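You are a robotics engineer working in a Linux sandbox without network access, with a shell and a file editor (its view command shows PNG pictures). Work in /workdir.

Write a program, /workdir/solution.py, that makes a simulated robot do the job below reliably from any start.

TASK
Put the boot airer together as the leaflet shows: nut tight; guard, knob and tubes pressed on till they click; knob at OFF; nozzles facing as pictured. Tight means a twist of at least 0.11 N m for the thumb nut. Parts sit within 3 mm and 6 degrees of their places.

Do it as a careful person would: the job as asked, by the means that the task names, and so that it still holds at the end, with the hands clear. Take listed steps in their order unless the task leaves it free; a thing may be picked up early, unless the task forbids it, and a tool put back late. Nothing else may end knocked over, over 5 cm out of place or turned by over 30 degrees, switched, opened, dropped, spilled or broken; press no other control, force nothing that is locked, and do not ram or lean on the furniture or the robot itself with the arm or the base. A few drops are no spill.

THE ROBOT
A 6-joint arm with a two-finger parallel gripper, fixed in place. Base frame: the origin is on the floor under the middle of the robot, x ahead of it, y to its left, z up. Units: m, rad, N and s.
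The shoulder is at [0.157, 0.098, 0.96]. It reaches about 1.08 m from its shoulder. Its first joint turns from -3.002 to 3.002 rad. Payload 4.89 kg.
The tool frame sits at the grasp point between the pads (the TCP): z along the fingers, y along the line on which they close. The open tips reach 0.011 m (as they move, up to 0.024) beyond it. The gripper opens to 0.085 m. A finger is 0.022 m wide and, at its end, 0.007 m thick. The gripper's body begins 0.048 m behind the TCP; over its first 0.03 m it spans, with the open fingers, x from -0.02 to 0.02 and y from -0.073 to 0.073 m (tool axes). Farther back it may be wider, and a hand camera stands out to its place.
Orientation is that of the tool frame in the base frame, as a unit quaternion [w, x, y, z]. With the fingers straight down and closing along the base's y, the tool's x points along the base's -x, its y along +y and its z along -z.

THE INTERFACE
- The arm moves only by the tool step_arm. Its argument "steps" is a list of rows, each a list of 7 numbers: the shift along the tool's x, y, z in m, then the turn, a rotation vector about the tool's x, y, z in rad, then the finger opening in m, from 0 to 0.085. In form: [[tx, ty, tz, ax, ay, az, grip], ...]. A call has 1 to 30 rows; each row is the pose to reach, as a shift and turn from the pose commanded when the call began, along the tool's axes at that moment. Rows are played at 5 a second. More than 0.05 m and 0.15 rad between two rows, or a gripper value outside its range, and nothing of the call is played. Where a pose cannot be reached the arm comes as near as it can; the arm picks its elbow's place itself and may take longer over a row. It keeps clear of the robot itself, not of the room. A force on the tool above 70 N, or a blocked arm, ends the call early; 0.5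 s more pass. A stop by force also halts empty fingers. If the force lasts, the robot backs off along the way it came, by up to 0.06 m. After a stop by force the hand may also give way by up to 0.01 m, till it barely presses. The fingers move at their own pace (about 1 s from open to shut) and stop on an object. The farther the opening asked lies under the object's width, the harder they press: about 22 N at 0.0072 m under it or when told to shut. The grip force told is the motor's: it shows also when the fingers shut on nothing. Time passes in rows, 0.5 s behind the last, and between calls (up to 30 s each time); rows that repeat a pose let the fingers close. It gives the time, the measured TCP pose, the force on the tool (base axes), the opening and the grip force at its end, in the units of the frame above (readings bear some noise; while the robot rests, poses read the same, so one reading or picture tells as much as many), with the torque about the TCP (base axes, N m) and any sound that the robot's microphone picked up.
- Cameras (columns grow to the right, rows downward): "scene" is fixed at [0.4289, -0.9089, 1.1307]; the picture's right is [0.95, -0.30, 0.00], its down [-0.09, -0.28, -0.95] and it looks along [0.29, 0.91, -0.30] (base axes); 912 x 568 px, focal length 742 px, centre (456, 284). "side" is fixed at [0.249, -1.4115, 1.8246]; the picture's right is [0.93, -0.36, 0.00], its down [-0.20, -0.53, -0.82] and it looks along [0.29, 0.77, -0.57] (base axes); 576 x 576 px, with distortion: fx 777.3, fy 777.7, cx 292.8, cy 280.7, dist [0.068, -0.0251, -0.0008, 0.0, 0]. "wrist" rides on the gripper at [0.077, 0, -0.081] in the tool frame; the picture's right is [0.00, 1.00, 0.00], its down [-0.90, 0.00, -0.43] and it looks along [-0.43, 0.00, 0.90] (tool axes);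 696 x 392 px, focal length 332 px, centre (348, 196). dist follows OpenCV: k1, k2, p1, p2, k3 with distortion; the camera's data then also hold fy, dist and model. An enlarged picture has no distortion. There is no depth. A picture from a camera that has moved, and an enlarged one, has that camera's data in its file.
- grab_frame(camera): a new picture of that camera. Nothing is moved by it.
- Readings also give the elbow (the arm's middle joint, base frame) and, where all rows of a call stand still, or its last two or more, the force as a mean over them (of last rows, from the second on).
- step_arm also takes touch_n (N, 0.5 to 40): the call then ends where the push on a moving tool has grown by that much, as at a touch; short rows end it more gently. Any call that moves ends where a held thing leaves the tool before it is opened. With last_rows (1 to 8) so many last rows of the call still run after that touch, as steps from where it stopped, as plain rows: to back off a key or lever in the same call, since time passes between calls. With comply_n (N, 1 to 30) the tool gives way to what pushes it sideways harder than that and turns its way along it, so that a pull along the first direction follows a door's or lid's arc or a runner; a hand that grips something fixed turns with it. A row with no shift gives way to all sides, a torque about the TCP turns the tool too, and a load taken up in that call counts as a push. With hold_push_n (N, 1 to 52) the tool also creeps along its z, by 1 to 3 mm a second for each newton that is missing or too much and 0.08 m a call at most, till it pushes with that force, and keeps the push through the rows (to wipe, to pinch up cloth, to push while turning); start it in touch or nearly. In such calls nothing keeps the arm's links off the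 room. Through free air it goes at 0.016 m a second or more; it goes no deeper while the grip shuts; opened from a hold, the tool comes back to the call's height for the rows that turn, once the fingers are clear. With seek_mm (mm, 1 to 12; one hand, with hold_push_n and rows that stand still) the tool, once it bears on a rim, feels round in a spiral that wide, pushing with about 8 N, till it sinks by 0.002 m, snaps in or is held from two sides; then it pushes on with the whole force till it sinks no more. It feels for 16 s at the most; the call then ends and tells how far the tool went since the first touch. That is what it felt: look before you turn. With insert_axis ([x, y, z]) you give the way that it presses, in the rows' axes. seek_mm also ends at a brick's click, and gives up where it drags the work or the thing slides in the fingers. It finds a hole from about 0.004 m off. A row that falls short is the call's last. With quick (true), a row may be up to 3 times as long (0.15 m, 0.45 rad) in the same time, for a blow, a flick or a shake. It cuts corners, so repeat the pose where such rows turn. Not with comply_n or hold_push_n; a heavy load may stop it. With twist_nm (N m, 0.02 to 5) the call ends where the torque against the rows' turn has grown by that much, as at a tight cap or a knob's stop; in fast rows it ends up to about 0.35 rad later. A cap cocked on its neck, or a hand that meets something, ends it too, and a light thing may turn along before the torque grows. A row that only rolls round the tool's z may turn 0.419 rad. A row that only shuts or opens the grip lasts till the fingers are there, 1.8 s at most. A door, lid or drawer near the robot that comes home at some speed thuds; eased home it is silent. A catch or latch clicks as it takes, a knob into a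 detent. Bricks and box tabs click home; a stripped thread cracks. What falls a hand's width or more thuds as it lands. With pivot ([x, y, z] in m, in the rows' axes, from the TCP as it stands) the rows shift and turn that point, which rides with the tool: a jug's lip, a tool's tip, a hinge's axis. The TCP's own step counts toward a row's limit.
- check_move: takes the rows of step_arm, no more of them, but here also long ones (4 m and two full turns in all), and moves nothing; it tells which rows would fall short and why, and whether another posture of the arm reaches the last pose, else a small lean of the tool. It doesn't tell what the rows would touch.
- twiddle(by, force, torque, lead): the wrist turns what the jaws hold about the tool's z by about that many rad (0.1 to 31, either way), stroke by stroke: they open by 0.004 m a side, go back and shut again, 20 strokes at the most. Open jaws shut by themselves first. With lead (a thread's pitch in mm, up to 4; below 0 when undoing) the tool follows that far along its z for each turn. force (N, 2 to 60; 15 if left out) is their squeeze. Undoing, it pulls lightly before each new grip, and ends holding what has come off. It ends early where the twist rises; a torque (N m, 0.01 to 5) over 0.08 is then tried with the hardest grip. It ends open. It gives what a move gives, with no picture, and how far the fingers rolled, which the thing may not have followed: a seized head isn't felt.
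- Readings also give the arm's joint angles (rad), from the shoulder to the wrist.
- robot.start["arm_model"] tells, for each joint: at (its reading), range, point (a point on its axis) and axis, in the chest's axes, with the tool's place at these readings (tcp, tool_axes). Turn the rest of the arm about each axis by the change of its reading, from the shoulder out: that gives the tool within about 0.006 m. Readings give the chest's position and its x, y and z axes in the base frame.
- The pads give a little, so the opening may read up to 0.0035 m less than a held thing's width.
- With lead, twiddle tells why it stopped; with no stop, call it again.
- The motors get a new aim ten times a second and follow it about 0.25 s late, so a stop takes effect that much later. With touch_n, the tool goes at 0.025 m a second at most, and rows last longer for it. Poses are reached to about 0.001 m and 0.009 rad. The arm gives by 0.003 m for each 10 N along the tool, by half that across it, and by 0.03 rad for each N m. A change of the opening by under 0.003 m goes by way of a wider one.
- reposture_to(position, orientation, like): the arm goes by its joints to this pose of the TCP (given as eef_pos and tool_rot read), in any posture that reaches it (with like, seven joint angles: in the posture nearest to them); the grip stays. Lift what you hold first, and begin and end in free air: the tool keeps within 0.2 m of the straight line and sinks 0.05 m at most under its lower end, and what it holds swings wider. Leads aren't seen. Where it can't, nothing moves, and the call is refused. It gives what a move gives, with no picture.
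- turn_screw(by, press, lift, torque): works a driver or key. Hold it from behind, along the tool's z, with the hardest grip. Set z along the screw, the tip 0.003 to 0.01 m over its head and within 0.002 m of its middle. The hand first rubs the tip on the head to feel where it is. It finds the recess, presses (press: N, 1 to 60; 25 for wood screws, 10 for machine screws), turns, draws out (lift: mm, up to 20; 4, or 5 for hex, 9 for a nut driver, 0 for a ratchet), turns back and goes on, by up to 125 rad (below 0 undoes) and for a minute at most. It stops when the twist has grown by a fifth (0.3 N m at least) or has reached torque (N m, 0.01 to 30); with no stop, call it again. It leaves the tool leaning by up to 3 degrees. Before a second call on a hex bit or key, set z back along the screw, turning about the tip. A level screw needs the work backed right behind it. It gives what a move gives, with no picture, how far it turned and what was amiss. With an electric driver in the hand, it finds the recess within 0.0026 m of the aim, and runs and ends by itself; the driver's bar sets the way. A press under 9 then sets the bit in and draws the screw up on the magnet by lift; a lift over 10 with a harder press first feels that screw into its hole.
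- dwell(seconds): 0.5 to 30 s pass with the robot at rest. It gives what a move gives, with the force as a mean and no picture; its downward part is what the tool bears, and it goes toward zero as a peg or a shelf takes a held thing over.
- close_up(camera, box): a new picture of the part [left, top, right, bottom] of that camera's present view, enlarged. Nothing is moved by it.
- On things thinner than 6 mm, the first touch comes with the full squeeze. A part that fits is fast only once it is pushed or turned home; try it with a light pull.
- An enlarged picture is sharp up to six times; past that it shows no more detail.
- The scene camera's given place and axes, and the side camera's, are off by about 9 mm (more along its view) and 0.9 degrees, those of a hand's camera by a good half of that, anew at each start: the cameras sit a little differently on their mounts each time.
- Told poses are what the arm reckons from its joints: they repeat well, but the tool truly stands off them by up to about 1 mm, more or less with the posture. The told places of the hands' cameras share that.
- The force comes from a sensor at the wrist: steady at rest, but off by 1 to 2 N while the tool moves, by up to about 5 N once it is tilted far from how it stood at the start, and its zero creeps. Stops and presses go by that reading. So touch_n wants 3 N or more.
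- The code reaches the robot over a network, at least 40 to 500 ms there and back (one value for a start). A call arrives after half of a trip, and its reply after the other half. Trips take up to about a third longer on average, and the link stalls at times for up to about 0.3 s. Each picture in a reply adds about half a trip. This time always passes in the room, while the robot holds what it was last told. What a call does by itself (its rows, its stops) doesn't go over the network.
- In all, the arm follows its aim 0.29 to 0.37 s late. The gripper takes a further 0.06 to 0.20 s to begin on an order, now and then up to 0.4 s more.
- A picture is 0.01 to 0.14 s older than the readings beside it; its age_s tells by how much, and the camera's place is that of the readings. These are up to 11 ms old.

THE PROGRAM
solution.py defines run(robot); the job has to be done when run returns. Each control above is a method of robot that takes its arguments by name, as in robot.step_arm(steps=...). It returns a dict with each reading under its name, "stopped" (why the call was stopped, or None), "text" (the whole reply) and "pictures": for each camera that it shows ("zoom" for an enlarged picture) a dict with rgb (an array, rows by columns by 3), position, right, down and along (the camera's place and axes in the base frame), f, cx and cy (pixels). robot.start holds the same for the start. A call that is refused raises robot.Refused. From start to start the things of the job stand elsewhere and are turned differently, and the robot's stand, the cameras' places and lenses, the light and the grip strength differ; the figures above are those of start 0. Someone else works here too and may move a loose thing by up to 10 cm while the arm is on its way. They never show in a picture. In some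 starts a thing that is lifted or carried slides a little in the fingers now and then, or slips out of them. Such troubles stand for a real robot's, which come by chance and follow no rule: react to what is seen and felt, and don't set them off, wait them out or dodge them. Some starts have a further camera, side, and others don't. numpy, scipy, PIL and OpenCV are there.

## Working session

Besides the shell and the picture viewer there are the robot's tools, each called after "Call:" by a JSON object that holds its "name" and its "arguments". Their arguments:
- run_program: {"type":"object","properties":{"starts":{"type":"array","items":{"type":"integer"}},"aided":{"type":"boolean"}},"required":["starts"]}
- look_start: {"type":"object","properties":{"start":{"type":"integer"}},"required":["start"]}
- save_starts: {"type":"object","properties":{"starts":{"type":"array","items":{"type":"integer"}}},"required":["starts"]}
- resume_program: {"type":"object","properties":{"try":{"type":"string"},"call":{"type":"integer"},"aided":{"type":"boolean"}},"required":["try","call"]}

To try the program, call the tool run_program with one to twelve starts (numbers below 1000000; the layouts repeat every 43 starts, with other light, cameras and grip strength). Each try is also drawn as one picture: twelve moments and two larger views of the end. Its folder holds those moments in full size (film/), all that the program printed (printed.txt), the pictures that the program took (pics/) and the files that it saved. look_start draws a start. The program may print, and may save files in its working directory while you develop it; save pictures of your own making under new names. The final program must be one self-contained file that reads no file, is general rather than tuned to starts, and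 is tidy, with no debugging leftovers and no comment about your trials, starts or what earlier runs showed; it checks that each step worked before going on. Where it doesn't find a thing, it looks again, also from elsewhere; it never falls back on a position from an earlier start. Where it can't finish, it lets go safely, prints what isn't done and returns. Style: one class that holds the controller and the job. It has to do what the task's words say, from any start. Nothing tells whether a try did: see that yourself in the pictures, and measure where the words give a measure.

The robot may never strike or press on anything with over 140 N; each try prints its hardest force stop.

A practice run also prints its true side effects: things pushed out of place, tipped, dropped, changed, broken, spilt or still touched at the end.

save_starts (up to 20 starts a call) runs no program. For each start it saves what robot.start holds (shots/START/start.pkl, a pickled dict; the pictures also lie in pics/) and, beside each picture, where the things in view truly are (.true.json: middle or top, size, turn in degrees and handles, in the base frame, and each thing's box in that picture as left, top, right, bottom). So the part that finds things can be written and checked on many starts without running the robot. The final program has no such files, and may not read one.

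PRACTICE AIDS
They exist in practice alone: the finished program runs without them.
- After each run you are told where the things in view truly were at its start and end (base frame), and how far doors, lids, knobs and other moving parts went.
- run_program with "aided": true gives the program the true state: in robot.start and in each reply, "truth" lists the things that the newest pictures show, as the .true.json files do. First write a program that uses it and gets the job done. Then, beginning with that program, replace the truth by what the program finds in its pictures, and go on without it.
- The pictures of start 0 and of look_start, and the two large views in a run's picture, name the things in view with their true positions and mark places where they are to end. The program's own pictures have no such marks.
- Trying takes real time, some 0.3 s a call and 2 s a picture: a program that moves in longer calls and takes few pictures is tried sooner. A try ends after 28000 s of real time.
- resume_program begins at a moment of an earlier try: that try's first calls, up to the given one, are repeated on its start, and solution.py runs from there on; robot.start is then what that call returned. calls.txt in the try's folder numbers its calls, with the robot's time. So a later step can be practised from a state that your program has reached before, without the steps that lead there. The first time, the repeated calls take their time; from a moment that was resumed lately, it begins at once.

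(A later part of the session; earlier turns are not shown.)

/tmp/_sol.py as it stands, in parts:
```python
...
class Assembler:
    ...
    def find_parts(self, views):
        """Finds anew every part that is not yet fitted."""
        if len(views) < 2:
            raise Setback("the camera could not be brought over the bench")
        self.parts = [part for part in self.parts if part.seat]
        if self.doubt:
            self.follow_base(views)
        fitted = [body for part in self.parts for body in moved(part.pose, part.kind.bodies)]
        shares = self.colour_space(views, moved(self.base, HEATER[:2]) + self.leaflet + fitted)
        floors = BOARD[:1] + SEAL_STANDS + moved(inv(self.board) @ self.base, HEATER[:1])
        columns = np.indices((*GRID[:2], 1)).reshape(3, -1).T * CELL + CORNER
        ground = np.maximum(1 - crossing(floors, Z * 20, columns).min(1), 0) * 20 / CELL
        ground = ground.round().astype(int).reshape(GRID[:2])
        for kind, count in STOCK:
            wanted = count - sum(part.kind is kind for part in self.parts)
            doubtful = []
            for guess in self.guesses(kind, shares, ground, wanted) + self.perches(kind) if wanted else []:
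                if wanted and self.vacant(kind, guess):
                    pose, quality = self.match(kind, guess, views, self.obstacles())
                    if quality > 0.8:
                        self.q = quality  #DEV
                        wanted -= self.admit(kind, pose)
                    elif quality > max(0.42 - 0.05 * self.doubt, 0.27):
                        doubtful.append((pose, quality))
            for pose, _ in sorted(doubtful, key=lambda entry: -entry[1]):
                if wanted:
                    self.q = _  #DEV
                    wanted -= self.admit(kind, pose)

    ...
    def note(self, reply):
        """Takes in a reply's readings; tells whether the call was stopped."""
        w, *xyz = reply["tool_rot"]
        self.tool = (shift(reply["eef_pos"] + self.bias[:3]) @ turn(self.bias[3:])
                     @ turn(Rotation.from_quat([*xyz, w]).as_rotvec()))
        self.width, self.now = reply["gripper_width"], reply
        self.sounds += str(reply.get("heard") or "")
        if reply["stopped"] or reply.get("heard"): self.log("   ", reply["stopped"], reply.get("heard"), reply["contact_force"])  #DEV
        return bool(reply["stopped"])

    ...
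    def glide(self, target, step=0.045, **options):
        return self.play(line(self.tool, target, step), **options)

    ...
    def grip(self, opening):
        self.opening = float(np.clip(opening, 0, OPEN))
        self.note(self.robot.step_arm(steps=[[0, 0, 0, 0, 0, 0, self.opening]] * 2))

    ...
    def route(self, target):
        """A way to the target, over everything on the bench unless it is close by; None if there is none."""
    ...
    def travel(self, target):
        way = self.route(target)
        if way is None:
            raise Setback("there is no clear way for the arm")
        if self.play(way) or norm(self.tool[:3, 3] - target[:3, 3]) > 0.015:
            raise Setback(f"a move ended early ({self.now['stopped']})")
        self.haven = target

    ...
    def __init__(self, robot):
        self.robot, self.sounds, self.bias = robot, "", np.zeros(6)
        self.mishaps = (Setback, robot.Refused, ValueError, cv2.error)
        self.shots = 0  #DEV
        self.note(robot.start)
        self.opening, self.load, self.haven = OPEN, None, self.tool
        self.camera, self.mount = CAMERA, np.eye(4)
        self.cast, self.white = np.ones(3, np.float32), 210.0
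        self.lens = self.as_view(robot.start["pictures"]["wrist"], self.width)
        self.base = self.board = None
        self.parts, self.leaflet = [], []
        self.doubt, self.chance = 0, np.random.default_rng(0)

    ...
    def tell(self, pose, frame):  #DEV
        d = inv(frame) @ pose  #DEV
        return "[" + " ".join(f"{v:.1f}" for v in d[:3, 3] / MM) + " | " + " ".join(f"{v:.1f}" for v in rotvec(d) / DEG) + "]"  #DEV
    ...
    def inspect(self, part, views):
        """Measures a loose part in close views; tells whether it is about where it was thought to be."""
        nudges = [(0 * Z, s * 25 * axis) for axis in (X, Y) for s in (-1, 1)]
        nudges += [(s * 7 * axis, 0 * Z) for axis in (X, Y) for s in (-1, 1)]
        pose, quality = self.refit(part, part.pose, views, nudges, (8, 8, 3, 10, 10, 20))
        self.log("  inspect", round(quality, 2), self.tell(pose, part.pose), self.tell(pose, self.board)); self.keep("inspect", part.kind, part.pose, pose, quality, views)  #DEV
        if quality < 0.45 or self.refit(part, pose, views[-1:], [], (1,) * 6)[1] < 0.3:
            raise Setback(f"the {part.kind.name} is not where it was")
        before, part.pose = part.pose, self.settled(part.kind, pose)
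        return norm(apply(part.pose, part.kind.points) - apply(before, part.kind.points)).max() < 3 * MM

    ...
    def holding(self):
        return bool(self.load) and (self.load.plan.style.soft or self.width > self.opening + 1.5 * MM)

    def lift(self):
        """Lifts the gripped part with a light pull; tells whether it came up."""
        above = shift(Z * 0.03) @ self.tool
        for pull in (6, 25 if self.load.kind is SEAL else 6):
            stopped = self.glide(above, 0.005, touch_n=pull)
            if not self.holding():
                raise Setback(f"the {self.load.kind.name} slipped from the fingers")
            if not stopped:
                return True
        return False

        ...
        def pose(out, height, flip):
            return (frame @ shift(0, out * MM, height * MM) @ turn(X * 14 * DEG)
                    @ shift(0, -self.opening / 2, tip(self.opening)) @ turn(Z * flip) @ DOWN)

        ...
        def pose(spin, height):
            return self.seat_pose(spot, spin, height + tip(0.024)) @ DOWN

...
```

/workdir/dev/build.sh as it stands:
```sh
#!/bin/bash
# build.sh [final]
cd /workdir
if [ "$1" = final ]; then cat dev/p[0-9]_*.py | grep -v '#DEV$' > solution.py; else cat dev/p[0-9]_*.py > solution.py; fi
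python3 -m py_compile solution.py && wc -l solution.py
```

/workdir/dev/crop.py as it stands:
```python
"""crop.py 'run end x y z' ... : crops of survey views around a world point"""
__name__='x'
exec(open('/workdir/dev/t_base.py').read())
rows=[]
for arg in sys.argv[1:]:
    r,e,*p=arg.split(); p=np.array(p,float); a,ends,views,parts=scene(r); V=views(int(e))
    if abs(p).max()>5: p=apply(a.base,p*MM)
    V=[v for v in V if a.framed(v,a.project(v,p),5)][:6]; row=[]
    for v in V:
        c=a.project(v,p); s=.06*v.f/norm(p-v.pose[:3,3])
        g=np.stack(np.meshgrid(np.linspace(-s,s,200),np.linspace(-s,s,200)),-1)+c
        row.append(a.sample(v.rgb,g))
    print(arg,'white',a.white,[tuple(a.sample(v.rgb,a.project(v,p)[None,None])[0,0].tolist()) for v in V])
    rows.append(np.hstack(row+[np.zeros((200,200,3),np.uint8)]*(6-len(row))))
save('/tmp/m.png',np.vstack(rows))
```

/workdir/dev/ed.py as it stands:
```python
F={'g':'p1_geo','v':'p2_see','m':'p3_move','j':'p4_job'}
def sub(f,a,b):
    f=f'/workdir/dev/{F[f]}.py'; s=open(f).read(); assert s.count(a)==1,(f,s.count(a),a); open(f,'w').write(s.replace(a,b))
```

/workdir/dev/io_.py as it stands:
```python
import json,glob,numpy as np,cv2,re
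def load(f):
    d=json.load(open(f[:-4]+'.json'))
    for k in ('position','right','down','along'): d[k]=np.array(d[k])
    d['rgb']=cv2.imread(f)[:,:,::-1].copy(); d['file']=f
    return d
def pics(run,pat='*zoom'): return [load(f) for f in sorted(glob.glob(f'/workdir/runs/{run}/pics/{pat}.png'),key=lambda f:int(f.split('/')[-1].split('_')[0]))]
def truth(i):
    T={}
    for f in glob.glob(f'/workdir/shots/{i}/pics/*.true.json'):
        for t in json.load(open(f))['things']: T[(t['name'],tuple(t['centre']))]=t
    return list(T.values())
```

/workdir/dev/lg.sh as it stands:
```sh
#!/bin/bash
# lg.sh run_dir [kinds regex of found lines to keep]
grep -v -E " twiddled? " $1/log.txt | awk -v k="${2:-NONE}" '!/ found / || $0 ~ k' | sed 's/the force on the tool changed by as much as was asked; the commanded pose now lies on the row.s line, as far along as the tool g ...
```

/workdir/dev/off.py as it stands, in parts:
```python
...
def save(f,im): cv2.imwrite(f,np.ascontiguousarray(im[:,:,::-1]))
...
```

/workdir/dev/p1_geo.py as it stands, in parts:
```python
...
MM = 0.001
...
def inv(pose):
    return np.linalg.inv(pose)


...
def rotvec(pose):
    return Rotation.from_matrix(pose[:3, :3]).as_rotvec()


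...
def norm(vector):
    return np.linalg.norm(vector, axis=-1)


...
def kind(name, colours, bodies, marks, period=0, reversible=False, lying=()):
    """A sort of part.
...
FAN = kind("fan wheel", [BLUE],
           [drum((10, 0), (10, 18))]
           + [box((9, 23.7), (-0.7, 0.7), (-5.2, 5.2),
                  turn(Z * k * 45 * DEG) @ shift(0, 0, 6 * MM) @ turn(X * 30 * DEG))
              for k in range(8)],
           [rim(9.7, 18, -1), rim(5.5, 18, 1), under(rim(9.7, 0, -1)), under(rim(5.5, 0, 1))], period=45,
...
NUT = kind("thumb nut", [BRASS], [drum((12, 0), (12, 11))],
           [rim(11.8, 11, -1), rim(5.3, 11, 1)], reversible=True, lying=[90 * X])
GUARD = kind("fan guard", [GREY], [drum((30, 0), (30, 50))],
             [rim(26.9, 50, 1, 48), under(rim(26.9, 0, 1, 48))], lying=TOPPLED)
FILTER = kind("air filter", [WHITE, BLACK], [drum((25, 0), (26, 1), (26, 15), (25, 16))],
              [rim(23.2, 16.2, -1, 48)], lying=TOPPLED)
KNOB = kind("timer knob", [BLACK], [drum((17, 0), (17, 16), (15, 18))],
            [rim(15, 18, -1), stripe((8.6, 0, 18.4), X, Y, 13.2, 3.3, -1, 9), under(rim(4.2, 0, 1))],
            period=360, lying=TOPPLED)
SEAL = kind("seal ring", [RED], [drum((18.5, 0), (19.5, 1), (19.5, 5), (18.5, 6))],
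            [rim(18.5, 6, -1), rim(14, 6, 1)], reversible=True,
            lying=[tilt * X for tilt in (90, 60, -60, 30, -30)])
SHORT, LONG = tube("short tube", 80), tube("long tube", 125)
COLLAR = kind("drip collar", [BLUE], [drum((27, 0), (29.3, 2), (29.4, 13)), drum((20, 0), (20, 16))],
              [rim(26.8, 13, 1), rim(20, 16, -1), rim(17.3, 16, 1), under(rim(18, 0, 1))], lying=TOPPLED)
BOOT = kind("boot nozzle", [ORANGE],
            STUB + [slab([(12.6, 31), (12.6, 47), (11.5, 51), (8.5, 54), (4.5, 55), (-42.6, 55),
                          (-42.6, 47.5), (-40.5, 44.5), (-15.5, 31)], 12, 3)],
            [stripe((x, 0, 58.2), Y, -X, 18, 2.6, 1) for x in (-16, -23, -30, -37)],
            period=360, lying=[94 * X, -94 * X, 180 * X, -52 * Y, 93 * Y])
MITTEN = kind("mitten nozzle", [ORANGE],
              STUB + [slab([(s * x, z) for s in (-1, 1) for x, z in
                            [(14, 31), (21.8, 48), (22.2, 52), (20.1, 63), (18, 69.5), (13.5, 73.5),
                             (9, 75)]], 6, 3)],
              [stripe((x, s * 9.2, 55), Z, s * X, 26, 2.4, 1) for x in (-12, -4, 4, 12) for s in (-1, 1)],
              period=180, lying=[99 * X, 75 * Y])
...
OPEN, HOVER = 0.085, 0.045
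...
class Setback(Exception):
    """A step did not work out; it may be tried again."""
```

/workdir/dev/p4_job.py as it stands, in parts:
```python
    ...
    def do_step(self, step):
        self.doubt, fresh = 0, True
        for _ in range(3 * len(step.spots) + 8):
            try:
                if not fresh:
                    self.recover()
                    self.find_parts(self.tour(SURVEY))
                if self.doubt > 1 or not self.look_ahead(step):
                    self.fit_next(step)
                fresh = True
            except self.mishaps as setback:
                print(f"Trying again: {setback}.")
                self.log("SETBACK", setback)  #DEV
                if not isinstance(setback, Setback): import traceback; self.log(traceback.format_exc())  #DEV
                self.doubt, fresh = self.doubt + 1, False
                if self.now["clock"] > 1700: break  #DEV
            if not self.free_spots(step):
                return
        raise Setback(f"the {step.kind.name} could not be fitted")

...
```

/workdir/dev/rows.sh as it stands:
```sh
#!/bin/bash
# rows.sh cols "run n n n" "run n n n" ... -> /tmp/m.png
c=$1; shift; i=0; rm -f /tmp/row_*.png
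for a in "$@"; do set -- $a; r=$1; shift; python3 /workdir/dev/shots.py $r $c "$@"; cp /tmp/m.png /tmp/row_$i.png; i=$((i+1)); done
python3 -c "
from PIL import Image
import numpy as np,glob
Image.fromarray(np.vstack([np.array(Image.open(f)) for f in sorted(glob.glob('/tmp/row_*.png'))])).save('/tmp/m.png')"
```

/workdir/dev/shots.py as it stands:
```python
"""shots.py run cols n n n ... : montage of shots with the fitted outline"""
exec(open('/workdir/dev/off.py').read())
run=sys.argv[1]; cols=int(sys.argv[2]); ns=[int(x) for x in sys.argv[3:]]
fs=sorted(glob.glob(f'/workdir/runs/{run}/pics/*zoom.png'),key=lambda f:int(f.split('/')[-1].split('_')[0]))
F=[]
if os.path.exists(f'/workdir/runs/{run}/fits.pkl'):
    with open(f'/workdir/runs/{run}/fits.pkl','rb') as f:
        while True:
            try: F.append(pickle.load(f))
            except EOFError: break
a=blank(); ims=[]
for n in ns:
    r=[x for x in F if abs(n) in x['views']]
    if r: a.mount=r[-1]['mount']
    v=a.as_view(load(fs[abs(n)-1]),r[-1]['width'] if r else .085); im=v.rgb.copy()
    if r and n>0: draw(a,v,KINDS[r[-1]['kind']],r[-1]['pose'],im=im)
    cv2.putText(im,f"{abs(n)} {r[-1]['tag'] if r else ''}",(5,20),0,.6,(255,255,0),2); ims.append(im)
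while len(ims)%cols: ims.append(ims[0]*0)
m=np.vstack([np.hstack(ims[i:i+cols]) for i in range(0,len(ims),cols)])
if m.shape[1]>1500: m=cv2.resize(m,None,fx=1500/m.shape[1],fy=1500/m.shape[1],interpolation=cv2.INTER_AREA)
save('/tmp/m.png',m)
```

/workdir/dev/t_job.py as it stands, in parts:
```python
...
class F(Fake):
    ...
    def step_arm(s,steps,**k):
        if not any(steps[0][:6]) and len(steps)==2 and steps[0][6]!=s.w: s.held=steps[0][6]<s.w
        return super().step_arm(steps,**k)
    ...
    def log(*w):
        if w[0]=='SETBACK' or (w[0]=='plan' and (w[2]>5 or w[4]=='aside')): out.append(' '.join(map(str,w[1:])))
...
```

```bash
cd /workdir && bash dev/lg.sh runs/028_start91 seal | cut -c1-150 | sed -n '66,78p;118,134p'; grep -h -A6 "plan seal ring.*aside" runs/02[0-8]_*/log.txt | grep -A1 " grip " | cut -c1-110 | grep -v '^--' | head -60
```

```text
473 #46   seated 0.92 [0.5 0.2 -0.6 | -0.1 0.1 -0.0]
473 #46 plan seal ring 0.0 (0, 0.0, 0, 20) ((50, -62), 0)
483 #47   inspect 0.97 [-0.1 0.5 0.1 | 0.1 0.1 -0.0] [-212.2 -235.1 8.1 | 0.1 0.1 -0.0]
485 #48   inspect 0.96 [0.4 -0.5 -0.9 | -0.3 -0.6 -0.0] [-211.8 -235.5 7.1 | -0.3 -0.6 -0.0]
492 #48   grip [-0.1 -0.0 -0.2 | 0.2 0.4 -0.2] 0.012 15.7 [-0.2, -0.5, 0.1]
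498 #49   hold 0.83 [0.3 0.6 0.4 | 3.1 -0.7 0.0] 0.012
504 #49     stopped in row 4: touch None [0.0, -1.3, 0.5]
504 #49   lower 5 True [49.6 -61.7 77.3 | 0.0 0.2 0.2] 0.012
508 #50   clings 0.12 [-0.7 0.6 -0.9 | 13.8 -2.2 -0.3]
508 #51   seated 0.88 [0.5 0.4 -0.6 | 0.1 -0.2 -0.0]
508 #51 plan seal ring 1.7 (1, 105.0, 10, 53) aside
523 #52   inspect 0.93 [-0.1 0.2 -0.4 | 0.0 0.0 -0.0] [-212.2 -310.4 7.6 | 0.0 0.0 -0.0]
526 #53   inspect 0.93 [-0.1 -0.1 -0.2 | -0.4 -0.3 -0.0] [-212.2 -310.6 7.8 | -0.4 -0.3 -0.0]
850 #102 found seal ring 0.87 [-210.8 -305.8 7.7 | -25.2 5.8 0.3]
850 #102 plan seal ring 3.0 (1, 180.0, 0, 53) aside
870 #103   inspect 0.88 [0.0 -0.5 0.3 | 0.0 -0.9 -0.0] [-211.2 -305.6 8.0 | -23.9 -19.1 -100.6]
873 #104   inspect 0.86 [-0.0 0.1 -0.3 | 0.3 -0.1 -0.0] [-211.1 -305.7 7.7 | -23.7 -19.3 -100.5]
879 #104   grip [0.3 -0.3 -0.2 | -0.3 0.2 0.4] 0.0375 22.9 [-1.3, -0.9, 1.5]
889 #104     stopped in row 12: touch None [-0.2, -0.5, 0.5]
893 #104 plan seal ring 0.9 (0, 330.0, 0, 20) ((50, 62), 30)
898 #105   inspect 0.97 [1.0 2.4 -3.2 | 0.1 -0.2 -0.0] [-169.0 2.1 -0.0 | -0.0 -0.0 -0.0]
898 #105 plan seal ring 1.4 (0, 300.0, 0, 20) ((50, 62), 60)
902 #106   inspect 0.96 [-0.1 -0.4 -0.6 | -0.5 0.0 0.0] [-169.0 1.7 -0.6 | -0.5 0.0 0.0]
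908 #106     stopped in row 4: touch None [1.2, -1.0, 0.5]
912 #106   grip [0.9 -0.3 -0.1 | 0.4 -0.1 -0.2] 0.012 18.1 [0.6, -1.7, -0.3]
918 #107   hold 0.81 [0.1 -1.1 0.7 | -1.4 0.3 0.0] 0.012
924 #107     stopped in row 4: touch None [0.6, -0.9, 0.4]
924 #107   lower 5 True [49.5 61.8 76.2 | -0.0 0.1 59.8] 0.012
928 #108   clings 0.13 [-0.8 -1.5 -1.6 | -1.9 -15.2 -0.2]
928 #109   seated 0.89 [0.6 0.4 -0.4 | 0.0 0.0 -0.0]
720 #87   grip [0.1 0.1 -1.3 | 0.1 0.2 -0.4] 0.0275 4.5 [-0.9, 0.6, 3.0]
730 #87     stopped in row 11: the force on the tool changed by as much as was asked; the commanded pose now l
522 #66   grip [-0.1 -0.2 0.0 | -0.0 -0.1 0.4] 0.0383 39.1 [-0.1, -1.4, 0.9]
523 #66     stopped in row 4: the held thing left the tool; the commanded pose is now the measured one None [1
601 #79   grip [0.3 -0.0 0.4 | -0.2 0.2 0.2] 0.0383 38.6 [1.1, -0.9, -0.2]
604 #79     stopped in row 8: the held thing left the tool; the commanded pose is now the measured one None [0
680 #92   grip [0.3 -0.1 -0.0 | -0.1 -0.2 -0.0] 0.0383 38.9 [0.2, -1.8, 1.0]
681 #92     stopped in row 3: the held thing left the tool; the commanded pose is now the measured one None [-
523 #67   grip [0.7 -0.0 -0.8 | -0.0 -0.2 -0.4] 0.0272 3.2 [-0.9, 0.7, 2.4]
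532 #67     stopped in row 12: the force on the tool changed by as much as was asked; the commanded pose now l
513 #57   grip [-0.3 -0.2 -1.1 | -0.0 -0.3 0.1] 0.0276 5.7 [-1.2, 1.9, 3.6]
522 #57     stopped in row 12: the force on the tool changed by as much as was asked; the commanded pose now l
812 #93   grip [-0.1 0.1 -0.8 | 0.1 0.0 0.1] 0.0273 3.0 [2.3, -0.1, 2.8]
823 #93     stopped in row 12: the force on the tool changed by as much as was asked; the commanded pose now l
533 #53   grip [0.3 0.1 -0.9 | 0.2 0.1 0.4] 0.0293 10.6 [-0.6, -0.6, 2.7]
535 #53     stopped in row 7: the held thing left the tool; the commanded pose is now the measured one None [0
630 #66   grip [0.2 -0.2 -1.5 | -0.0 0.2 0.0] 0.0267 3.6 [0.4, -0.3, 5.0]
632 #66     stopped in row 7: the held thing left the tool; the commanded pose is now the measured one None [0
716 #79   grip [-0.0 -0.3 -0.5 | 0.0 0.5 0.1] 0.0375 22.9 [0.2, -0.7, 0.2]
718 #79     stopped in row 5: the held thing left the tool; the commanded pose is now the measured one None [0
800 #92   grip [0.3 -0.1 -0.6 | -0.2 -0.5 -0.1] 0.0387 22.8 [1.4, -1.7, 0.5]
802 #92     stopped in row 5: the held thing left the tool; the commanded pose is now the measured one None [0
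879 #104   grip [0.3 -0.3 -0.2 | -0.3 0.2 0.4] 0.0375 22.9 [-1.3, -0.9, 1.5]
889 #104     stopped in row 12: the force on the tool changed by as much as was asked; the commanded pose now 
```

```bash
cd /workdir && export OMP_NUM_THREADS=1 && bash dev/rows.sh 3 "028_start91 -52 -53 -66" "028_start91 -78 -79 -104"  >/dev/null 2>&1; cp /tmp/m.png /tmp/a.png;  python3 dev/crop.py "028_start91 64 -212 -310 10" "028_start91 64 -212 -235 10" >/dev/null; python3 -c "
from PIL import Image
import numpy as np
im=Image.open('/tmp/a.png'); im.thumbnail((1200,1200)); Image.fromarray(np.vstack([np.array(im),np.array(Image.open('/tmp/m.png'))])).save('/tmp/m.png')"
```

```text
(no output)
```

View /tmp/m.png

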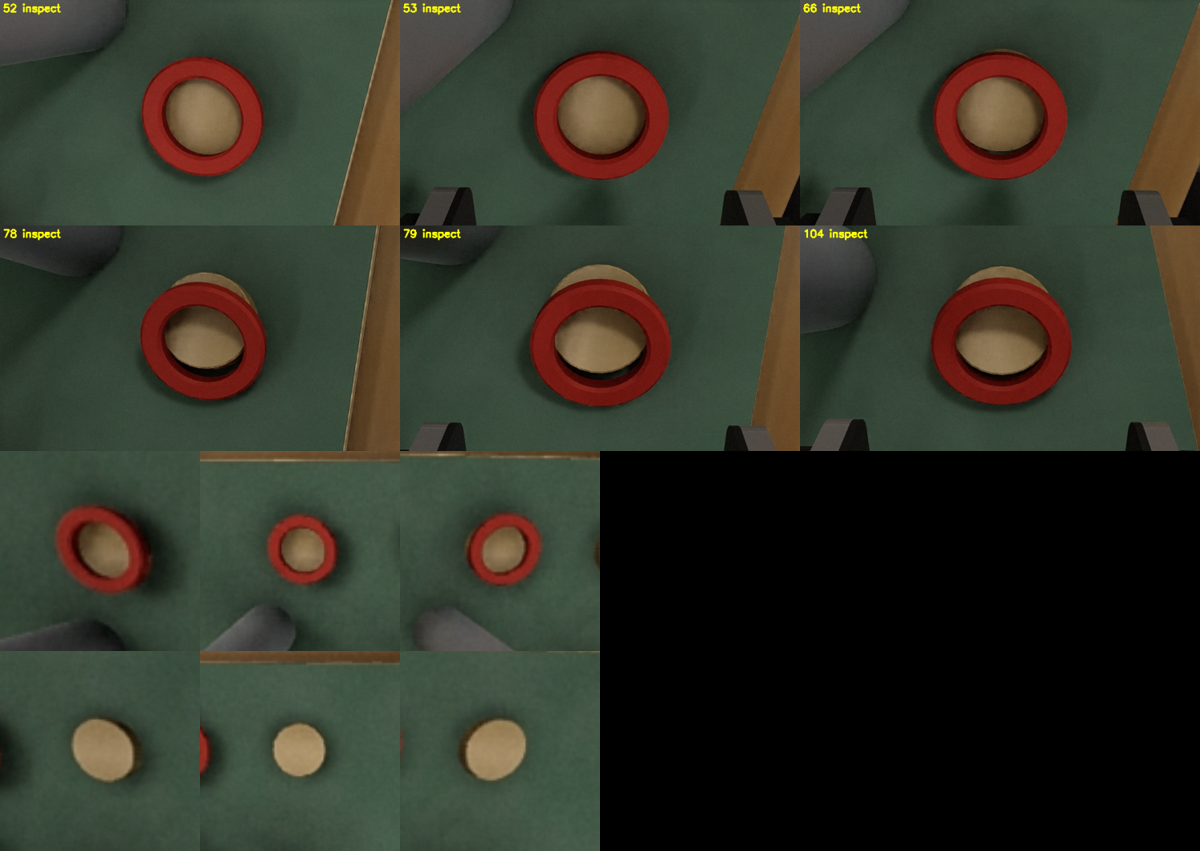

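```bash
cd /workdir && export OMP_NUM_THREADS=1 && python3 - <<'E'
exec(open('/workdir/dev/ed.py').read())
import re
for f in ('p3_move','p4_job'):
    s=open(f'dev/{f}.py').read().replace('self.sounds','self.events'); open(f'dev/{f}.py','w').write(s)
sub('m','''        self.events += str(reply.get("heard") or "")
''','''        self.events += f"{reply.get('heard')} {reply['stopped']} "
''')
sub('j','''        return bool(self.load) and (self.load.plan.style.soft or self.width > self.opening + 1.5 * MM)
''','''        if self.load and self.load.plan.style.soft:
            return "left the tool" not in self.events
        return bool(self.load) and self.width > self.opening + 1.5 * MM
''')
sub('j','''            stopped = self.glide(above, 0.005, touch_n=pull)
''','''            stopped = self.glide(above, 0.002 if self.load.plan.style.soft else 0.005, touch_n=pull)
''')
sub('j','''            raise Setback(f"the {part.kind.name} is not where it was")
''','''            self.mistaken.append(part)
            raise Setback(f"the {part.kind.name} is not where it was")
''')
sub('j','self.parts, self.leaflet = [], []','self.parts, self.mistaken, self.leaflet = [], [], []')
sub('v','''                        doubtful.append((pose, quality))
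''','''                        errors = sum(part.kind is kind and norm(part.pose[:3, 3] - pose[:3, 3]) < 0.015
                                     for part in self.mistaken)
                        doubtful.append((pose, quality * 0.6 ** errors))
''')
E
grep -n "sounds\|def blank" -A0 dev/*.py | head; sed -n '/def blank/,/return/p' dev/off.py; grep -h "stopped in\|snap" runs/02[78]_*/log.txt | sed -E 's/^[0-9]+ #[0-9]+ +//; s/row [0-9]+/row N/; s/\[.*//' | sort | uniq -c | sort -rn | cut -c1-220 | head -20; grep -h twiddled runs/02[78]_*/log.txt | sed -E 's/.*\] //; s/[-0-9.]+$//' | sort | uniq -c
```

```text
dev/off.py:7:def blank():
--
dev/x_head.py:14:    a.robot, a.sounds, a.shots, a.camera, a.doubt, a.chance = robot, "", 0, CAMERA, 0, np.random.default_rng(0)
def blank():
    a=Assembler.__new__(Assembler); a.mount=np.eye(4); a.camera=CAMERA; a.cast=np.ones(3,np.float32); a.parts=[]; a.log=lambda *x:None; a.load=None; return a
    426 stopped in row N: the force on the tool changed by as much as was asked; the commanded pose now lies on the row's line, as far along as the tool got None 
    135 stopped in row N: the force on the tool changed by as much as was asked; the commanded pose now lies on the row's line, as far along as the tool got snap 
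     10 stopped in row N: the held thing left the tool; the commanded pose is now the measured one None 
     10 SETBACK a move ended early (stopped in row N: the held thing left the tool; the commanded pose is now the measured one)
      7 stopped in row N: the held thing left the tool; the commanded pose is now the measured one thud 
      7 stopped in row N: it sank and bears again, or is held from two sides; the commanded pose is now the measured one None 
      6 None snap 
     48 None 
     24 the twist at the wrist rose to the torque asked for 
```

```bash
cd /workdir && export OMP_NUM_THREADS=1 && sed -i 's/a.parts=\[\]; a.log/a.parts=[]; a.mistaken=[]; a.log/' dev/off.py && sed -i 's/a.robot, a.sounds,/a.mistaken = []; a.robot, a.events,/' dev/x_head.py && cat dev/x_head.py && cat > dev/hook_drop.py <<'E'
def hook(self):
    rng = np.random.default_rng(int(abs(self.base[0, 3]) * 1e6))
    kinds = [FAN, NUT, GUARD, KNOB, FILTER, SEAL, SHORT, LONG, COLLAR, MITTEN, BOOT]
    todo = [kinds[i] for i in rng.choice(len(kinds), 5, replace=False)]
    self.log("HOOK drops", [k.name for k in todo])
    travel, self.limit = self.travel, 2700

    def dropping(target):
        if not self.load or self.load.kind not in todo:
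            return travel(target)
        way = self.route(target)
        if way is None or len(way) < 8:
            return travel(target)
        todo.remove(self.load.kind)
        n = int(rng.integers(3, min(len(way) - 2, 13)))
        steps = [inv(self.tool) @ pose for pose in way[:n + 3]]
        rows = [np.r_[s[:3, 3], rotvec(s), self.opening if i < n else min(self.width + 0.006, OPEN)].tolist() for i, s in enumerate(steps)]
        self.note(self.robot.step_arm(steps=rows))
        self.log("HOOK drop", self.load.kind.name, n, len(way), self.tell(way[n + 1] @ self.load.hold, self.base))
        self.grip(self.opening)
        raise Setback("dropped on purpose")
    self.travel = dropping
E
python3 - <<'E'
exec(open('/workdir/dev/ed.py').read())
sub('j','''if self.now["clock"] > 1700: break''','''if self.now["clock"] > getattr(self, "limit", 1700) or self.doubt > 5: break''')
E
cp dev/hook_drop.py dev/hook.py; bash dev/build.sh; (timeout 500 python3 dev/t_job.py 0 2>&1 | tail -32 | cut -c1-150)
```

```text
def restore(robot, run, shot):
    import pickle
    F = []
    with open(f'/workdir/runs/{run}/fits.pkl', 'rb') as f:
        while True:
            try: F.append(pickle.load(f))
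            except EOFError: break
    r = [f for f in F if f['views'][-1] == shot][-1]
    K = {k.name: k for k, _ in STOCK}
    first = pickle.load(open('/workdir/shots/0/start.pkl', 'rb'))
    a = Assembler.__new__(Assembler)
    a.mistaken = []; a.robot, a.events, a.shots, a.camera, a.doubt, a.chance = robot, "", 0, CAMERA, 0, np.random.default_rng(0)
    for k in 'base board mount cast white bias'.split(): setattr(a, k, r[k])
    a.leaflet = [solid(p) for p in r['leaflet']]
    a.parts = [Record(kind=K[n], pose=p, seat=s, shifted=False) for n, p, s in r['parts']]
    a.load = None
    a.note(robot.dwell(seconds=0.5))
    a.lens = a.as_view(robot.grab_frame(camera="wrist")["pictures"]["wrist"], a.width)
    a.opening = OPEN
    if r['tag'] == 'hold':
        kind = K[r['kind']]; st = min(PINCHES[kind], key=lambda s: abs(s.width - a.width))
        a.load = [p for p in a.parts if p.kind is kind and not p.seat][-1]
        a.load.hold = inv(r['tool']) @ r['pose']; a.load.plan = Record(style=st, opening=st.width + .014)
        a.opening = st.width - st.squeeze
    return a
1770 solution.py
0 58s sim 636 ['dropped on purpose', 'dropped on purpose', 'seal ring 0.3 (1, 0.0, 0, 53) aside', 'seal ring 0.3 (1, 0.0, 0, 53) aside', 'seal ring 2.
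```

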